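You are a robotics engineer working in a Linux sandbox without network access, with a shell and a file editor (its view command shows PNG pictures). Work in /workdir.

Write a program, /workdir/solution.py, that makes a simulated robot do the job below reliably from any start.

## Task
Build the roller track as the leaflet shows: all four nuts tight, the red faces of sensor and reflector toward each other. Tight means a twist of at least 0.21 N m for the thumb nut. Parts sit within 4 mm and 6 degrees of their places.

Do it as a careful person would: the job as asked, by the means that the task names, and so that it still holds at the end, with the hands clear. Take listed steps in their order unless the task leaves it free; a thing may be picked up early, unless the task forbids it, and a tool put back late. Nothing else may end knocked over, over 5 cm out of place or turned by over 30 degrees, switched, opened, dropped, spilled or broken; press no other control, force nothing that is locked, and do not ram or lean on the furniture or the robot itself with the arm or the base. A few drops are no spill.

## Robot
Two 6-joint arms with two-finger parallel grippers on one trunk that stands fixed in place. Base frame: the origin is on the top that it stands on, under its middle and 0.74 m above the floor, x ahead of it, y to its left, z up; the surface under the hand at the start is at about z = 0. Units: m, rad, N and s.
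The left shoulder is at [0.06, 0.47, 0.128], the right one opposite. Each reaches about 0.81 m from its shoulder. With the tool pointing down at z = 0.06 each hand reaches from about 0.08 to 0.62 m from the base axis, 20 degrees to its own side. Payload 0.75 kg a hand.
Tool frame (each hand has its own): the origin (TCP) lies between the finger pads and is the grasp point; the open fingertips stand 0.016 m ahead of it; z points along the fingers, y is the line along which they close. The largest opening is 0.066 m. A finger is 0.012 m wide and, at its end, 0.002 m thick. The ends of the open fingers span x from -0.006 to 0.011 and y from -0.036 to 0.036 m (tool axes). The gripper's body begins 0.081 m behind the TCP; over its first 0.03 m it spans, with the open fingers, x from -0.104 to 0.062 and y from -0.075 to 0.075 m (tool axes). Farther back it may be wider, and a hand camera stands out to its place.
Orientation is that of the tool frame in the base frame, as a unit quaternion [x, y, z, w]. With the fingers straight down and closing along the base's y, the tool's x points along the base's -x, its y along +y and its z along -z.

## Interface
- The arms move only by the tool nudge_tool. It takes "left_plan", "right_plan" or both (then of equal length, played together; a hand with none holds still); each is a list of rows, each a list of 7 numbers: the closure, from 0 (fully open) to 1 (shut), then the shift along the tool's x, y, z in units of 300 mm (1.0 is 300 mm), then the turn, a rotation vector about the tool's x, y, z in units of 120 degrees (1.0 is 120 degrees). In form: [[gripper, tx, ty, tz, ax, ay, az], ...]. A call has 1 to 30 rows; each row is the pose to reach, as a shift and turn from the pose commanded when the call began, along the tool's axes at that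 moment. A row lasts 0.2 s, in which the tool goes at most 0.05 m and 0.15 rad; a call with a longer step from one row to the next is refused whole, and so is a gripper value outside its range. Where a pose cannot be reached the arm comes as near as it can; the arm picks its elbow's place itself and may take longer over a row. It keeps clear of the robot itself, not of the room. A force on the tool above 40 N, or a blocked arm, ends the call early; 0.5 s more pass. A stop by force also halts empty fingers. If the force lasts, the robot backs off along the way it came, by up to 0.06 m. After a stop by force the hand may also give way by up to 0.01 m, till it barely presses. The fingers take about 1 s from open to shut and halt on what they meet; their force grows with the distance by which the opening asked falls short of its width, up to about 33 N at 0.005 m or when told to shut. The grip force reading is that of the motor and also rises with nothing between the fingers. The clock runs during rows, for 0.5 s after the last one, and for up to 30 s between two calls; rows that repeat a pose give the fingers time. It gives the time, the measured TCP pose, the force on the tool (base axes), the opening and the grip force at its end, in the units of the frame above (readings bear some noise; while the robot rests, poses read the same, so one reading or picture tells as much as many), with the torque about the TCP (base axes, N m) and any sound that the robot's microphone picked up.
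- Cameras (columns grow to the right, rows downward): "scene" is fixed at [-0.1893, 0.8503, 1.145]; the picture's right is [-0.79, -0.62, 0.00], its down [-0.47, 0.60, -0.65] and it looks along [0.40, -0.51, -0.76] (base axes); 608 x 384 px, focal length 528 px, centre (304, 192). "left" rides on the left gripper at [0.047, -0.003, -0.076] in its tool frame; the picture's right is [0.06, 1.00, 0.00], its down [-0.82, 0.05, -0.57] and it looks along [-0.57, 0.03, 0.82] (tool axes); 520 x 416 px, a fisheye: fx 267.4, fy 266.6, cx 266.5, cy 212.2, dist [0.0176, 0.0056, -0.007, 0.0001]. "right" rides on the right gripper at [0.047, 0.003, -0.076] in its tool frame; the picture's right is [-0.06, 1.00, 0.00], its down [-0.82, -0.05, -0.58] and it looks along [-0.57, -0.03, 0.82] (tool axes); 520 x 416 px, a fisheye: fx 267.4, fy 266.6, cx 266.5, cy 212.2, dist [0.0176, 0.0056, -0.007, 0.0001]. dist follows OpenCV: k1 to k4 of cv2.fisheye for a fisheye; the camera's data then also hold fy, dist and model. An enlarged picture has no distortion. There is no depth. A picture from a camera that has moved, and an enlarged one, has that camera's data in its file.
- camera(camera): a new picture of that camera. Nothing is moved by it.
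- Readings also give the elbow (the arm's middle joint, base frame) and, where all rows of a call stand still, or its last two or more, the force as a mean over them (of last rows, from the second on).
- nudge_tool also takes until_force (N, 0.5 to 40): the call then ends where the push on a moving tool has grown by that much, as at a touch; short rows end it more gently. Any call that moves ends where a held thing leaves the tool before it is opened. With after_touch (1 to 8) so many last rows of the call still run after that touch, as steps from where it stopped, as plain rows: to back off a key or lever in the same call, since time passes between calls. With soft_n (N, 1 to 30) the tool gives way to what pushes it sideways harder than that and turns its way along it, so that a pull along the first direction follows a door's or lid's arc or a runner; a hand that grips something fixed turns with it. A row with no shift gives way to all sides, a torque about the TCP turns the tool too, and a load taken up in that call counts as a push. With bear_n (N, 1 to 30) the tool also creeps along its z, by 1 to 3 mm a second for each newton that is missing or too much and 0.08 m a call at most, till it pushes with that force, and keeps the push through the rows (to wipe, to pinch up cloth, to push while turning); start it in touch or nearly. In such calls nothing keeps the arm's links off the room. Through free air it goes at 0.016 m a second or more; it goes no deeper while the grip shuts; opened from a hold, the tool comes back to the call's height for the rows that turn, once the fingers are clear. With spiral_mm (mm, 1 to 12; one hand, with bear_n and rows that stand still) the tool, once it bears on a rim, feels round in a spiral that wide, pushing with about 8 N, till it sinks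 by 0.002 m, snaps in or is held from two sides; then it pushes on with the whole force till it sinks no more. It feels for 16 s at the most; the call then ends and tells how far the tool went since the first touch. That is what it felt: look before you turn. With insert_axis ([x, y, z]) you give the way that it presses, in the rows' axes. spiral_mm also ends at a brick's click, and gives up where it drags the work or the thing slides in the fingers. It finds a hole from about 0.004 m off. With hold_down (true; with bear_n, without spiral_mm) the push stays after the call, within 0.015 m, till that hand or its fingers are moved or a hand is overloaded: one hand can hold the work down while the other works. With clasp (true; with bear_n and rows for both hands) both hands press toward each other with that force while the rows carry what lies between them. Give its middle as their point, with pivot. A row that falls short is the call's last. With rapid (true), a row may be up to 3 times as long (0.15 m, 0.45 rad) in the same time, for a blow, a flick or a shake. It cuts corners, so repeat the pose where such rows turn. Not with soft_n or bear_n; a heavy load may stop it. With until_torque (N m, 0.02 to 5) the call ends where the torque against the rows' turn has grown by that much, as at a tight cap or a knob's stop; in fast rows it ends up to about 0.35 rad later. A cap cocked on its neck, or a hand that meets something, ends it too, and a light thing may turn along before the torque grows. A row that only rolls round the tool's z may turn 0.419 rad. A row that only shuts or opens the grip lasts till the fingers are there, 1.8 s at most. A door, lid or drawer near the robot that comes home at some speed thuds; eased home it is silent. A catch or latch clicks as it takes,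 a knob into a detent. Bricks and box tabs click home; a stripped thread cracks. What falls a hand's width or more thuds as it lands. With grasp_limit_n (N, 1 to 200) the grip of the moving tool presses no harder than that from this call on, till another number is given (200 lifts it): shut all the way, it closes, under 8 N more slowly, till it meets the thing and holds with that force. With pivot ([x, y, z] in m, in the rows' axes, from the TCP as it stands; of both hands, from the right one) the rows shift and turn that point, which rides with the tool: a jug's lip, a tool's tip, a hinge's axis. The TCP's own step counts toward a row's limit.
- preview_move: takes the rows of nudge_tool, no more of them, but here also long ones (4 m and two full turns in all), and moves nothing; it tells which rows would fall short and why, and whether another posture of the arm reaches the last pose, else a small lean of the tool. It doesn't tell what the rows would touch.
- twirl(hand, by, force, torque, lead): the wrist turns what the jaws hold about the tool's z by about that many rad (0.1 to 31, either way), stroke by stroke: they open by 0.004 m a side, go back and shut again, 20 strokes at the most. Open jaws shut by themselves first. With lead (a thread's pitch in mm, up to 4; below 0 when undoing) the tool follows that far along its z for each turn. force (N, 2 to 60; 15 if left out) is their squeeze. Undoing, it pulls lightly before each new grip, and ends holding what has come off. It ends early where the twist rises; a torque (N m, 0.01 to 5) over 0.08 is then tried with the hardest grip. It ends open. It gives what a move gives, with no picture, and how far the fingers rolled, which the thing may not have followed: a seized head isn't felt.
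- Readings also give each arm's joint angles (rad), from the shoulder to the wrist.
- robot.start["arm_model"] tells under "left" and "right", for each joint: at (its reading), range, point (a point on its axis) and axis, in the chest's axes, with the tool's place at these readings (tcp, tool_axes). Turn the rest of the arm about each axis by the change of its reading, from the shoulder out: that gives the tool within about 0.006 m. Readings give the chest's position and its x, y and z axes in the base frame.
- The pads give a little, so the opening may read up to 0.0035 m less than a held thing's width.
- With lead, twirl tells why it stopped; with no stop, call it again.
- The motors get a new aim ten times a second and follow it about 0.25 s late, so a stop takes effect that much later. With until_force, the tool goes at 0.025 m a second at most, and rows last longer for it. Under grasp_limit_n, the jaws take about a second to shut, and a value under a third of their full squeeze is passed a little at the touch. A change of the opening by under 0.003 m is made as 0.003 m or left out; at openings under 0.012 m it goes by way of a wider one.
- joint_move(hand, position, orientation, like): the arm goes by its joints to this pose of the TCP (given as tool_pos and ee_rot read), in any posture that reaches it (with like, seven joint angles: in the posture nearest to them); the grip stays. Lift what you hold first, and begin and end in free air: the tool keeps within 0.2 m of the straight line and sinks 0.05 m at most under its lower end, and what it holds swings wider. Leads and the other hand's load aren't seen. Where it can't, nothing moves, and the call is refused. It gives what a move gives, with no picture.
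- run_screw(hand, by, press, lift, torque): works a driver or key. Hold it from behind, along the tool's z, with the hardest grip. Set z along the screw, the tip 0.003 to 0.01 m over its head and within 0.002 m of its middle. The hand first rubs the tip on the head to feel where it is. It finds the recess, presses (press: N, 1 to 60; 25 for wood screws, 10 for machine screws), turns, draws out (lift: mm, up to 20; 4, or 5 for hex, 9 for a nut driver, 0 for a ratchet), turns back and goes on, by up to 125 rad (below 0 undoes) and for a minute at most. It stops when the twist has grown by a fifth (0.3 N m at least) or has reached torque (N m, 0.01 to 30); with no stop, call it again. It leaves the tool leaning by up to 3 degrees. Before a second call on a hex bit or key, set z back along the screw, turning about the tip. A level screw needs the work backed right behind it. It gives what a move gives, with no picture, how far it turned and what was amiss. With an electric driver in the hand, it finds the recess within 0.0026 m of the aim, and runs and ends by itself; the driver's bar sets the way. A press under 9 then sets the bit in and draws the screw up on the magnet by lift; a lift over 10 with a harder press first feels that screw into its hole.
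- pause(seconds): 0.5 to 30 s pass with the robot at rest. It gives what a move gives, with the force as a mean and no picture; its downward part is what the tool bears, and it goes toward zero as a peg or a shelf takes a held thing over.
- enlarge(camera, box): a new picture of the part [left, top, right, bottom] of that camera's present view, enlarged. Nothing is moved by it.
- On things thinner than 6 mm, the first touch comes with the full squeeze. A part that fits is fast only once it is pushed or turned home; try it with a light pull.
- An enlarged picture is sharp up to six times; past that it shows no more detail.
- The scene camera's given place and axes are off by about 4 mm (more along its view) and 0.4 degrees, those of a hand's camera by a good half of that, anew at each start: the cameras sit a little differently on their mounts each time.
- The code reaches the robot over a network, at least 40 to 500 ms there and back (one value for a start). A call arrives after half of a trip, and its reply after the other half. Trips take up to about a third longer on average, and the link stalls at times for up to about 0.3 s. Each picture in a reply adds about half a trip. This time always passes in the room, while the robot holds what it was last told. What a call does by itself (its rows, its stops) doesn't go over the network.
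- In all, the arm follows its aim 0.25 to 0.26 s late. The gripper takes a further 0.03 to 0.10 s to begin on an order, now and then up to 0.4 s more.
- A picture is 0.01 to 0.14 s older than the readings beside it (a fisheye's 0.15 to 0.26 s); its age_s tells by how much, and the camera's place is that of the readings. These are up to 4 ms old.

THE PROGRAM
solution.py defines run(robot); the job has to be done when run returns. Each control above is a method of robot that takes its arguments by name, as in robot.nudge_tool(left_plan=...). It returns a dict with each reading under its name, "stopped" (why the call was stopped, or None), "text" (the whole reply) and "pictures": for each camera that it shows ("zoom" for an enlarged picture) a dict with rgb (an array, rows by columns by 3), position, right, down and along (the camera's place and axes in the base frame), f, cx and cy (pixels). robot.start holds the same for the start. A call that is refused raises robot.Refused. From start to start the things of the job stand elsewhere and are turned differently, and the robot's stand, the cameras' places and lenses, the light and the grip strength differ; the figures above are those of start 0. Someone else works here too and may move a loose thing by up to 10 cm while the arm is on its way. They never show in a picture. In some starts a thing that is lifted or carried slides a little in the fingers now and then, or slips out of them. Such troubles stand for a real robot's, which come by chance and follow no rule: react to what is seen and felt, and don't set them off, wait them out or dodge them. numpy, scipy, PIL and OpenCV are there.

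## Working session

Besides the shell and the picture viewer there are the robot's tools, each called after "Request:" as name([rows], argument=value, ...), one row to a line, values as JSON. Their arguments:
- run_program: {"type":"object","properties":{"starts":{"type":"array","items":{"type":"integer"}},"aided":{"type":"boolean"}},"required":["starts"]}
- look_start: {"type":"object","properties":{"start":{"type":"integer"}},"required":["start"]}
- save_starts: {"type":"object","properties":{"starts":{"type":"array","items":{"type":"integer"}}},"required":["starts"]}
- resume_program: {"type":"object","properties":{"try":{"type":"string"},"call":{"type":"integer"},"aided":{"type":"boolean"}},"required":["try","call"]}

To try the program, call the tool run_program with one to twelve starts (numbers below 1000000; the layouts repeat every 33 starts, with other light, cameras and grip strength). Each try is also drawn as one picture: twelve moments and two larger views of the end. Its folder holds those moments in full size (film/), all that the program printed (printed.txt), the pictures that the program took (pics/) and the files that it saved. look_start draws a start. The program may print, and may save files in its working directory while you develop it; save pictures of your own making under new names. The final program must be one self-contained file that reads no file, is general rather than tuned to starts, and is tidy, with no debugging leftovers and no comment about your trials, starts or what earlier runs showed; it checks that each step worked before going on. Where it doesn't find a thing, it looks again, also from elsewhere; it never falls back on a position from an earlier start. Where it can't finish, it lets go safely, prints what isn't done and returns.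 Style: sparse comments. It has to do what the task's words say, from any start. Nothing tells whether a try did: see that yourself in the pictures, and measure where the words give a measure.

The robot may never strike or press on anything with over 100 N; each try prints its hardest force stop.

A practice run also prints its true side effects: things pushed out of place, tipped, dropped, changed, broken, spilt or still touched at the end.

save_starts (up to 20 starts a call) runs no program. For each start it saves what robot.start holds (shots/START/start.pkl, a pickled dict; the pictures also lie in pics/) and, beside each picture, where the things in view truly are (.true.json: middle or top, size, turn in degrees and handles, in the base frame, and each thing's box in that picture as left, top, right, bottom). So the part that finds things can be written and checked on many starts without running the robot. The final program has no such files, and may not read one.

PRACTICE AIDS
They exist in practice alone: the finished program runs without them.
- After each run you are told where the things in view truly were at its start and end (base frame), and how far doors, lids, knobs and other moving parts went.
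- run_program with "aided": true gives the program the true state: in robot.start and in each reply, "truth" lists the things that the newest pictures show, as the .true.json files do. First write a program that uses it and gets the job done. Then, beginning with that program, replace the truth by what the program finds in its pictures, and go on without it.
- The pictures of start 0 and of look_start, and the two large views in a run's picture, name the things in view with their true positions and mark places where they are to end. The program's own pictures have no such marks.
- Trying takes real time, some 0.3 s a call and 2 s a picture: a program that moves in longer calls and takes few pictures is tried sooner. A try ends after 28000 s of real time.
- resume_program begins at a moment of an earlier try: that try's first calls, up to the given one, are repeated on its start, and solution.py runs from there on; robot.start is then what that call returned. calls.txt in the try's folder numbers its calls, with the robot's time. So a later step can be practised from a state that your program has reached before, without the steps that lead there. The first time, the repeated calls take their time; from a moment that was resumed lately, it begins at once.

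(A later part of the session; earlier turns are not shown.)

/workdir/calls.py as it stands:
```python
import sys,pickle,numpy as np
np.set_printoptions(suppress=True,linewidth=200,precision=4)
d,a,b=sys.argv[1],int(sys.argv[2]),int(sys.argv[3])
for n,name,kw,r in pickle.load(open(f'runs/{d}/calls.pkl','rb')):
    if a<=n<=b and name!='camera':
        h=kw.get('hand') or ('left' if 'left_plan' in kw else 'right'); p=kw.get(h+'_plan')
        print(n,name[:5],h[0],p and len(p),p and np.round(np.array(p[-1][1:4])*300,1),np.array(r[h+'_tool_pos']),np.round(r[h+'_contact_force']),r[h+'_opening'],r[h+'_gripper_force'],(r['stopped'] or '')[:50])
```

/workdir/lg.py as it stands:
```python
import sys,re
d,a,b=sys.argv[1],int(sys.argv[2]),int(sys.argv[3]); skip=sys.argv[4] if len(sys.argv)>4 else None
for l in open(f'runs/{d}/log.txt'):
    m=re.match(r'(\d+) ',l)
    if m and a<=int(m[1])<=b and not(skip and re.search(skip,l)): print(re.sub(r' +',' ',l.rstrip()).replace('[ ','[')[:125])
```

```bash
cd /workdir && python lg.py 048_start87 430 470 | cut -c1-200; python calls.py 048_start87 440 452 | cut -c1-160; echo; python lg.py 048_start91 825 870 | cut -c1-200; python calls.py 048_start91 838 850 | cut -c1-160; echo; python lg.py 048_start89 425 470 | cut -c1-200; python calls.py 048_start89 444 456 | cut -c1-160
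```

```text
431 grip [-0.1 0.7 -0.4 1.2 2.6 -5.9] [1.6 0.4 0.9 1.3 4. -6.2] 0.0306
434 in hand nut 50 0.76 [0.4 -1.4 2. -10.4 -6.2 -0.4]
437 in hand nut 49 0.96 [-0.3 -1. 1.5 -17.7 -10.8 -0.5]
437 plate 62 0.8 [0.7 -0.1 0.5]
441 above [-0.8 0.6 1.2 -0.8 0.6 1.1]
443 in hand nut 49 0.82 [0.1 -1. 1.7 -21.5 -13.3 -0.9]
443 plate 46 0.99 [0.1 0.3 0.1]
443 level 0.005 [-0.4 0.6 1.6 -0.4 0.6 1.5] [-0.6 -2.2 5. ]
445 pull up [0. 0.1 0.2] [-11.4 -17.9 -12.8]
446 FAILED a pose is out of the right arm's reach
447 screw right tilt 14 span 1.6
449 refine nut 58 0.95 0.95 [-0.4 0.5 2.1 -0.2 0. 488.6]
453 stroke 1.59 0.03 0.0304 [-10.9 -15.8 0.1] [-2.6 1.7 0.5]
457 stroke 1.6 -0.03 0.0298 [-15.7 -21.2 -5.4] [-3.5 1.8 -2. ]
461 stroke 1.59 -0.01 0.0298 [-14.7 -19.6 0. ] [-1.9 2. -0.1]
465 stroke 1.6 -0.01 0.0299 [-11.2 -16.1 -5.4] [-0.4 2. -1.1]
469 stroke 1.59 0.06 0.0301 [-11.4 -16.1 -3.9] [-2.1 2. 0.6]
440 nudge r 4 [0.1 1.3 4.5] [ 0.4399 -0.027   0.1018] [-7. -7. -0.] 0.0306 33.1 
441 nudge r 3 [-0.3  1.   1.7] [ 0.4394 -0.0276  0.0992] [5. 4. 4.] 0.0306 33.4 
442 nudge r 4 [1.  0.7 6.8] [ 0.4388 -0.0271  0.094 ] [-1. -2.  5.] 0.0306 32.5 
444 nudge r 17 [-4.2 -1.5 -3.6] [ 0.4368 -0.0232  0.0977] [-15. -18.  -1.] 0.0306 33.0 
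445 nudge r 4 [ -1.9   0.2 -12.6] [ 0.4369 -0.0231  0.0979] [-11. -18. -13.] 0.0306 32.8 
446 nudge r 2 [0. 0. 0.] [ 0.4362 -0.0234  0.098 ] [-5. -8. -5.] 0.0426 0.0 
447 nudge r 4 [ -0.   -9.  -25.2] [ 0.4317 -0.0292  0.1191] [12. 15. -1.] 0.0426 0.0 
448 nudge r 19 [ -5.7  -9.4 -19. ] [ 0.429  -0.0373  0.1393] [10. 11. -0.] 0.0656 0.0 
450 nudge r 4 [ -2.6 -10.7  40.4] [ 0.4402 -0.0259  0.1148] [-14. -15.  -3.] 0.0426 0.0 
451 nudge r 5 [2.9 3.  5.7] [ 0.44   -0.0274  0.0954] [17. 19.  1.] 0.0426 0.0 
452 nudge r 2 [0. 0. 0.] [ 0.4387 -0.027   0.0952] [18. 18.  0.] 0.0304 33.4 

825 refine nut 55 0.76 0.76 [-1.3 -0.6 -0.2 -0.1 0.2 5.3]
828 grip [0. 0.5 0.2 0.7 5. 2.3] [-0. 0.8 0.5 1.5 4.5 2.4] 0.0307
831 in hand nut 47 0.76 [-0.2 0.2 -0.2 0.2 1.4 -0.1]
835 in hand nut 48 0.97 [-0.2 -0.6 -0. -0. -4.5 1.8]
835 plate 62 0.99 [0.7 0.2 0.2]
839 above [0.3 0.1 3.6 0.3 0.1 3.6]
841 in hand nut 48 0.8 [-0.3 -0.5 -0.1 -0.5 -9.2 1. ]
841 plate 58 0.98 [0.9 -0. -0.2]
841 level 0.005 [-0.8 0.2 1.7 -0.8 0.2 1.5] [2.7 7.4 10.9]
843 pull up [0. 0. 0.1] [-4.3 -19.9 -13.8]
844 FAILED a pose is out of the right arm's reach
845 screw left tilt 0 span 2.8
848 refine nut 58 0.86 0.86 [1.1 1. 1.4 0.2 -0.3 -342.7]
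852 stroke 2.79 0.05 0.0304 [5.8 -13.9 -3.9] [1.7 -0.6 -0.2]
856 stroke 2.79 -0.01 0.0307 [2.8 -9.2 -3.6] [0.7 -0. 0.4]
860 stroke 2.79 0.03 0.0298 [3.6 -8.9 -6. ] [0.8 -0.1 -0.4]
864 stroke 2.79 0.04 0.0304 [7.2 -13.8 -3.2] [1.2 -0.5 0.3]
868 stroke 2.79 -0.01 0.0304 [6.6 -15.6 -4.1] [1. -0.2 -0.1]
838 nudge r 3 [0.4 1.6 2.8] [0.2624 0.0733 0.107 ] [2. 1. 4.] 0.0307 28.1 
839 nudge r 3 [0.5 1.2 3.1] [0.2612 0.0741 0.1039] [1. 2. 5.] 0.0307 28.0 
840 nudge r 5 [2.6 0.  8. ] [0.2614 0.0729 0.0966] [ 3.  7. 11.] 0.0307 28.3 
842 nudge r 15 [-2.5 -1.1 -2. ] [0.2601 0.074  0.0955] [ -6. -24.   0.] 0.0307 28.3 
843 nudge r 4 [ -1.5   0.5 -13.3] [0.2601 0.0741 0.0957] [ -4. -20. -14.] 0.0307 28.4 
844 nudge r 2 [0. 0. 0.] [0.259  0.0742 0.0988] [-2. -8. -5.] 0.0425 0.0 
845 nudge r 4 [ -0.9  -9.2 -23.6] [0.2567 0.0661 0.1169] [ 8. 23.  0.] 0.0425 0.1 
846 nudge r 25 [  13.1 -512.2 -145.6] [ 0.3011 -0.4492  0.2587] [7. 2. 3.] 0.0425 0.0 
847 nudge l 19 [   2.9 -404.4   96.5] [0.2667 0.0632 0.1377] [-4.  9. -2.] 0.066 0.2 
849 nudge l 4 [ 8.1 -2.  28.3] [0.263  0.0672 0.1123] [ 1. -0.  4.] 0.0428 0.1 
850 nudge l 5 [-1.3 -2.5 19.1] [0.2624 0.0651 0.094 ] [-0. -1.  4.] 0.0428 0.0 

425 in hand brake roller 76 0.64 [0.1 -0.6 0.9 -0. -5.2 1.7]
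428 in hand brake roller 76 0.71 [0.9 -0.3 0.6 0. -9.9 -2.4]
428 plate 40 0.96 [0.8 0.1 -0.1]
432 above [-0.7 0.6 2.9 -0.7 0.4 2.7]
434 in hand brake roller 76 0.72 [1.1 -0.4 1. 0. -22.1 -2.1]
434 plate 24 0.94 [0.5 -0.1 -0.4]
434 level 0.007 [-0.1 1. 3.4 -0.1 0.5 0.5] [-0.8 1. 1.8]
436 in hand brake roller 76 0.71 [0.9 -0.4 0.6 0. -6.1 -4.1]
436 plate 15 0.98 [0.5 -0.2 -0.1]
436 level 0.017 [0.5 -0.6 0.1 0.5 0.4 -0.1] [1.4 1. 2.6]
438 in hand brake roller 76 0.74 [1.2 -0.4 0.8 0. -23. -2.4]
438 plate 9 1.0 [0. -0. 0.]
438 level 0.08 [1.5 -0.5 3. 1.6 0.4 -0.2] [0.4 1.4 3.4]
440 in hand brake roller 76 0.7 [0.9 -0.5 0.9 -0. -20.9 -4.7]
440 plate 9 0.99 [0. -0.1 0.1]
440 level 0.08 [1.3 -0.5 2.6 1.4 0.6 -0.8] [1.3 2.1 3.4]
444 confirm brake roller 76 0.98 0.98 False [0.8 0.2 -1.1 0.1 -2.4 0.6]
444 == right roller -> roller 5 7.5 tilt 0
446 refine roller 62 0.67 0.73 [2.3 -0.7 -0.7 -0.1 5.1 0.1]
448 refine roller 89 0.64 0.7 [-0.3 -0. -0.1 0. -3.8 -1.5]
448 joint [0.1 -0. 0. 0. 0.7 0.5] -3.0
450 FAILED the right arm fell short
454 == right roller -> roller 5 7.8 tilt 0
456 refine roller 60 0.69 0.7 [0.5 0.3 -0.3 0. 1.2 1.2]
458 refine roller 89 0.61 0.63 [-0.6 -0.4 0.6 -0. -3. -1.3]
458 joint [0.1 0.1 -0.1 -0. -1.1 -0.7] -2.8
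461 grip [0.5 1.4 -1.4 1.7 -5.3 1.2] [0.8 1.4 -0.5 1.2 -2.5 -1. ] 0.0269
464 in hand roller 80 0.78 [0.5 -0.9 1.3 0. -7.6 -7.3]
467 in hand roller 81 0.7 [1.2 -0.6 1. -0. -6.6 -11.9]
467 plate 81 0.99 [0.2 0.3 -0.3]
445 nudge r 19 [247.1  80.2 -37.3] [ 0.0743 -0.0317  0.1271] [-1. -8. -0.] 0.0659 0.1 
447 nudge r 6 [  4.2 -25.   82.1] [ 0.0747 -0.0324  0.0543] [ 0. -0.  3.] 0.0519 0.0 
449 nudge r 3 [-0.5 -0.8 13.4] [ 0.075  -0.0322  0.0529] [1. 3. 3.] 0.0398 0.0 
450 nudge r 6 [ 0.5 -9.5 35.9] [ 0.0751 -0.0333  0.0361] [1. 2. 5.] 0.0398 0.1 
451 nudge r 4 [ -4.8   7.7 -34. ] [ 0.0761 -0.0323  0.0568] [-0.  2. -6.] 0.0398 0.0 
452 nudge r 4 [ -0.4   5.1 -19.4] [ 0.0759 -0.0322  0.0767] [ 0.  2. -7.] 0.0398 0.1 
453 nudge r 4 [ -0.4   5.2 -19.4] [ 0.0768 -0.032   0.0964] [-1.  1. -8.] 0.0398 0.0 
454 nudge r 4 [ -0.4   5.2 -19.4] [ 0.0773 -0.0315  0.1169] [-0.  2. -7.] 0.0398 0.1 
455 nudge r 3 [17.9  4.  -7. ] [ 0.0764 -0.0453  0.1286] [ 2. 14. -1.] 0.0659 0.1 
```

```bash
cd /workdir && wc -l src/*.py
```

```text
   298 src/a_base.py
   329 src/b_vision.py
   112 src/c_calib.py
   165 src/d_parts.py
   319 src/e_find.py
   406 src/f_plan.py
   715 src/g_job.py
    12 src/h_main.py
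  2356 total
```

```bash
cd /workdir && cat src/a_base.py
```

```text
"""Builds the roller track: the arms calibrate themselves on the base plate, find the parts and fit them in order."""
import copy
import functools
import itertools

import cv2
import numpy as np
from scipy.optimize import nnls
from scipy.spatial.transform import Rotation

PI = np.pi
UP = np.array([0.0, 0.0, 1.0])


class Failed(Exception):
    """A step that could not be done."""


# ---------------------------------------------------------------- geometry

def pose(p=(0, 0, 0), R=None):
    T = np.eye(4)
    T[:3, 3] = p
    if R is not None:
        T[:3, :3] = R
    return T


def shift(x=0.0, y=0.0, z=0.0):
    return pose((x, y, z))


def rot_x(a):
    c, s = np.cos(a), np.sin(a)
    return np.array([[1, 0, 0, 0], [0, c, -s, 0], [0, s, c, 0], [0, 0, 0, 1.0]])


def rot_y(a):
    c, s = np.cos(a), np.sin(a)
    return np.array([[c, 0, s, 0], [0, 1, 0, 0], [-s, 0, c, 0], [0, 0, 0, 1.0]])


def rot_z(a):
    c, s = np.cos(a), np.sin(a)
    return np.array([[c, -s, 0, 0], [s, c, 0, 0], [0, 0, 1, 0], [0, 0, 0, 1.0]])


def planar(x, y, z, yaw):
    return shift(x, y, z) @ rot_z(yaw)


def inv(T):
    R = T[:3, :3].T
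    return pose(-R @ T[:3, 3], R)


def apply(T, P):
    return np.asarray(P) @ T[:3, :3].T + T[:3, 3]


def exp6(v):
    return pose(v[:3], cv2.Rodrigues(np.array(v[3:6], float))[0])


def log6(T):
    return np.r_[T[:3, 3], Rotation.from_matrix(T[:3, :3]).as_rotvec()]


def blend(A, B, t):
    return A @ exp6(log6(inv(A) @ B) * t)


def yaw_of(T):
    return np.arctan2(T[1, 0], T[0, 0])


def wrap(a, period=2 * PI):
    return (a + period / 2) % period - period / 2


def norm(v):
    return np.linalg.norm(v, axis=-1)


def unit(v):
    return v / (norm(v)[..., None] + 1e-12)


def lattice(low, high, step):
    return np.array(list(itertools.product(*[np.linspace(a, b, int((b - a) / step) + 2) for a, b, step in np.broadcast(low, high, step)])))


# -------------------------------------------------------------- kinematics

UPPER, CRANK, FORE, HAND, MAX_OPENING = 0.3, 0.05955, 0.3, 0.1998, 0.066
Q_LOW = np.array([-3.0, -1.7, 0.76, -2.0, 0.15, -2.95])
Q_HIGH = np.array([3.0, 1.2, 2.95, 2.0, 2.14, 2.95])
ROW_UNITS = np.array([0.3] * 3 + [2 * PI / 3] * 3)


def shoulder(side):
    return np.array([0.06, 0.47 * side, 0.128])


def forward(side, q):
    T = pose(shoulder(side)) @ rot_z(-side * q[0]) @ rot_y(q[1]) @ shift(CRANK, 0, UPPER) @ rot_y(q[2])
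    return T @ shift(z=FORE) @ rot_z(-side * q[3]) @ rot_y(q[4]) @ rot_z(-side * q[5]) @ shift(z=HAND)


def inverse(side, T):
    w = T[:3, 3] - T[:3, 2] * HAND - shoulder(side)
    heading, r = np.arctan2(w[1], w[0]), np.hypot(w[0], w[1])
    upper, crank = np.hypot(UPPER, CRANK), np.arctan2(CRANK, UPPER)
    c = (w @ w - upper ** 2 - FORE ** 2) / (2 * upper * FORE)
    if abs(c) > 1:
        return None
    bend = np.arccos(c)
    q1 = np.arctan2(r, w[2]) - np.arctan2(FORE * np.sin(bend), upper + FORE * c) - crank
    M = (rot_z(heading) @ rot_y(q1 + bend + crank)).T @ pose(R=T[:3, :3])
    return np.array([-side * heading, q1, bend + crank, -side * np.arctan2(M[1, 2], M[0, 2]),
                     np.arccos(np.clip(M[2, 2], -1, 1)), -side * np.arctan2(M[2, 1], -M[2, 0])])


def jacobian(f, x, step=1e-5):
    y = f(x)
    return np.array([(f(x + step * e) - y) / step for e in np.eye(len(x))]).T


def friction(q):
    """Middle and half width of the band in which a joint's command may lie while the joint rests."""
    lever = CRANK * np.cos(q[1]) + UPPER * np.sin(q[1]) + FORE * np.sin(q[1] + q[2]) + 0.06 * np.sin(q[1] + q[2] + q[4])
    return (np.array([0, 0.002 - 0.04 * lever, -0.009, 0, 0, 0]),
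            np.array([0.003, 0.001 + 0.027 * lever, 0.007, 0.0025, 0.004, 0.003]))


class Arm:
    """One arm. Its poses are true poses: the readings corrected by the calibrated joint offsets."""

    def __init__(self, robot, name):
        self.robot, self.name = robot, name
        self.side = 1 if name == "left" else -1
        self.offsets = np.zeros(6)
        self.mount = np.zeros(6)
        self.closure = 0.0
        self.held = None
        self.bench = self.open_view = None
        self.sense = self.aim = None
        self.read(robot.start)
        self.relax()

    def read(self, reply):
        self.read_pose = pose(reply[self.name + "_tool_pos"], Rotation.from_quat(reply[self.name + "_ee_rot"]).as_matrix())
        q = np.delete(reply[self.name + "_joint angles"], 2)
        error = lambda x: log6(inv(self.read_pose) @ forward(self.side, x)) * [1, 1, 1, 0.15, 0.15, 0.15]
        J = jacobian(error, q)
        self.q = q - np.linalg.solve(J.T @ J + 0.03 * np.eye(6), J.T @ error(q))
        self.opening = reply[self.name + "_opening"]
        self.force = np.array(reply[self.name + "_contact_force"])
        self.twist = -self.read_pose[:3, 2] @ reply[self.name + "_moment"]

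    @property
    def tool(self):
        return forward(self.side, self.q + self.offsets)

    def solve(self, T, margin=0.0):
        q = inverse(self.side, T)
        if q is None:
            return None
        q = q - self.offsets
        return q if np.all(q > Q_LOW + margin) and np.all(q < Q_HIGH - margin) else None

    def send(self, commands, opening=None, **options):
        """Plays joint commands as rows; steps too long for a row are divided."""
        if opening is not None:
            self.closure = float(np.clip(1 - opening / MAX_OPENING, 0, 1))
        rows, last = [], self.command
        for q in commands:
            q = np.clip(q, Q_LOW - 0.05, Q_HIGH + 0.04)
            step = log6(inv(forward(self.side, last)) @ forward(self.side, q))
            n = int(max(norm(step[:3]) / 0.046, norm(step[3:]) / 0.138)) + 1
            rows += [last + (q - last) * (i + 1) / n for i in range(n)]
            last = q
        for k in range(0, len(rows), 30):
            start = inv(forward(self.side, self.command))
            plan = [[self.closure, *(log6(start @ forward(self.side, q)) / ROW_UNITS).tolist()] for q in rows[k:k + 30]]
            try:
                reply = self.robot.nudge_tool(**{self.name + "_plan": plan}, **options)
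            except self.robot.Refused as refusal:
                raise Failed("a move was refused: %s" % refusal)
            self.command = rows[k:k + 30][-1]
            self.read(reply)
            if reply["stopped"]:
                self.relax()
                return reply["stopped"]
        return None

    def follow(self, path, opening=None, free=True, rest=1, **options):
        """Runs through joint targets, leading each joint by its friction. With free, nothing is expected to be touched."""
        middle, band = friction(self.q)
        lead = np.clip((self.command - self.q - middle) / band, -1, 1)
        commands, last, before = [], self.q, self.q
        for q in path:
            turned = np.abs(q - last) > 0.0007
            lead = np.where(turned, np.sign(q - last), lead)
            last = np.where(turned, q, last)
            middle, band = friction(q)
            commands.append(last + middle + lead * band)
        commands += commands[-1:] * rest
        stopped = self.send(commands, opening, **options)
        if free and not stopped:
            self.unloaded(before, lead)
        return stopped

    def unloaded(self, before, lead):
        """With nothing touched, the command lies within the friction band; it is at the edge for joints that have moved."""
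        middle, band = friction(self.q)
        slack = np.clip((self.command - self.q - middle) / band, -1, 1)
        self.command = self.q + middle + band * np.where(np.abs(self.q - before) > 0.002, lead, slack)

    def line(self, T, step=0.03):
        """Joint targets along the straight way to T, easing in and out."""
        start = self.tool
        way = log6(inv(start) @ T)
        n = int(max(norm(way[:3]) / step, norm(way[3:]) / 0.09) * 1.3) + 1
        return self.through([blend(start, T, ease((i + 1) / n)) for i in range(n)])

    def through(self, poses):
        path = [self.solve(T, -0.05) for T in poses]
        if any(q is None for q in path) or np.abs(np.diff(path + path[-1:], axis=0)).max() > 1:
            raise Failed("a pose is out of the %s arm's reach" % self.name)
        return path

    def sweep(self, q0, q1):
        """Joint targets from q0 to q1, evenly in the joints."""
        poses = [forward(self.side, q0 + (q1 - q0) * t) for t in np.linspace(0, 1, 5)]
        steps = np.array([log6(inv(a) @ b) for a, b in zip(poses, poses[1:])])
        n = int(4 * max(norm(steps[:, :3]).max() / 0.04, norm(steps[:, 3:]).max() / 0.125) * 1.25) + 1
        return [q0 + (q1 - q0) * ease((i + 1) / n) for i in range(n)]

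    def arc(self, T, grip, a, b):
        """Joint targets that turn a thing held at T clockwise about its upright axis, from the angle a to b."""
        n = int(abs(b - a) / 0.13 * 1.25) + 1
        return self.through([T @ rot_z(-a - (b - a) * ease((i + 1) / n)) @ grip for i in range(n)])

    def approach(self, T, point, lever):
        """Comes down to T with each joint turning one way only, so that its friction stays the same."""
        goal, above = self.through([T, shift(z=0.01) @ T])
        rise = above - goal
        self.sense = np.where(rise > 0, -1, 1)
        back = -self.sense * np.maximum(np.abs(rise), 0.008)
        stopped = self.follow([goal + k * back for k in (1.8, 1.8, 1.5, 1.2, 1.0)])
        self.aim = self.q
        for k in (0.5, 0.2, 0.0):
            stopped = stopped or self.creep(forward(self.side, goal + k * back + self.offsets), point, lever)
        return stopped

    def creep(self, T, point, lever):
        """Goes on toward T as the approach did. Most of all, it keeps a point of the tool and the yaw in line."""
        goal, = self.through([T])

        def error(q):
            tool = forward(self.side, q + self.offsets)
            turn = log6(tool @ inv(T))[3:]
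            return np.r_[apply(tool, point) * [1, 1, 0.35], turn * [0.05, 0.05, lever], 0.02 * q]
        J = jacobian(error, goal)
        change = self.sense * nnls(J * self.sense, J @ (goal - self.aim))[0]
        n = int(norm(T[:3, 3] - self.tool[:3, 3]) / 0.004) + 2
        stopped = self.send([self.command + change * min(1, (i + 1) / n) for i in range(n + 1)])
        self.aim = 0.4 * (self.aim + change) + 0.6 * self.q
        return stopped

    def grip(self, opening, rows=2):
        self.send([self.command] * rows, opening)

    def release(self, opening):
        before = self.q
        self.grip(opening)
        self.held = None
        if norm((self.tool - forward(self.side, before + self.offsets))[:3, 3]) > 0.003:
            self.unloaded(before, np.sign(self.q - before))

    def feel_down(self):
        """Presses lightly downward and feels round till the held thing sinks. A stop by force ends any sideways push that is left."""
        if not self.send([self.command] * 2, bear_n=6, spiral_mm=4, insert_axis=(-self.read_pose[2, :3]).tolist()):
            self.relax()
            self.follow(self.line(shift(z=-0.012) @ self.tool, 0.002), free=False, until_force=2)

    def relax(self):
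        """Takes the command to lie amid the friction band, as after a control that moved the tool by itself."""
        self.command = self.q + friction(self.q)[0]


def ease(t):
    """Progress that speeds up in the first fifth of the time and slows down in the last."""
    if t < 0.2:
        return t * t / 0.32
    return 1 - (1 - t) ** 2 / 0.32 if t > 0.8 else (t - 0.1) / 0.8
```

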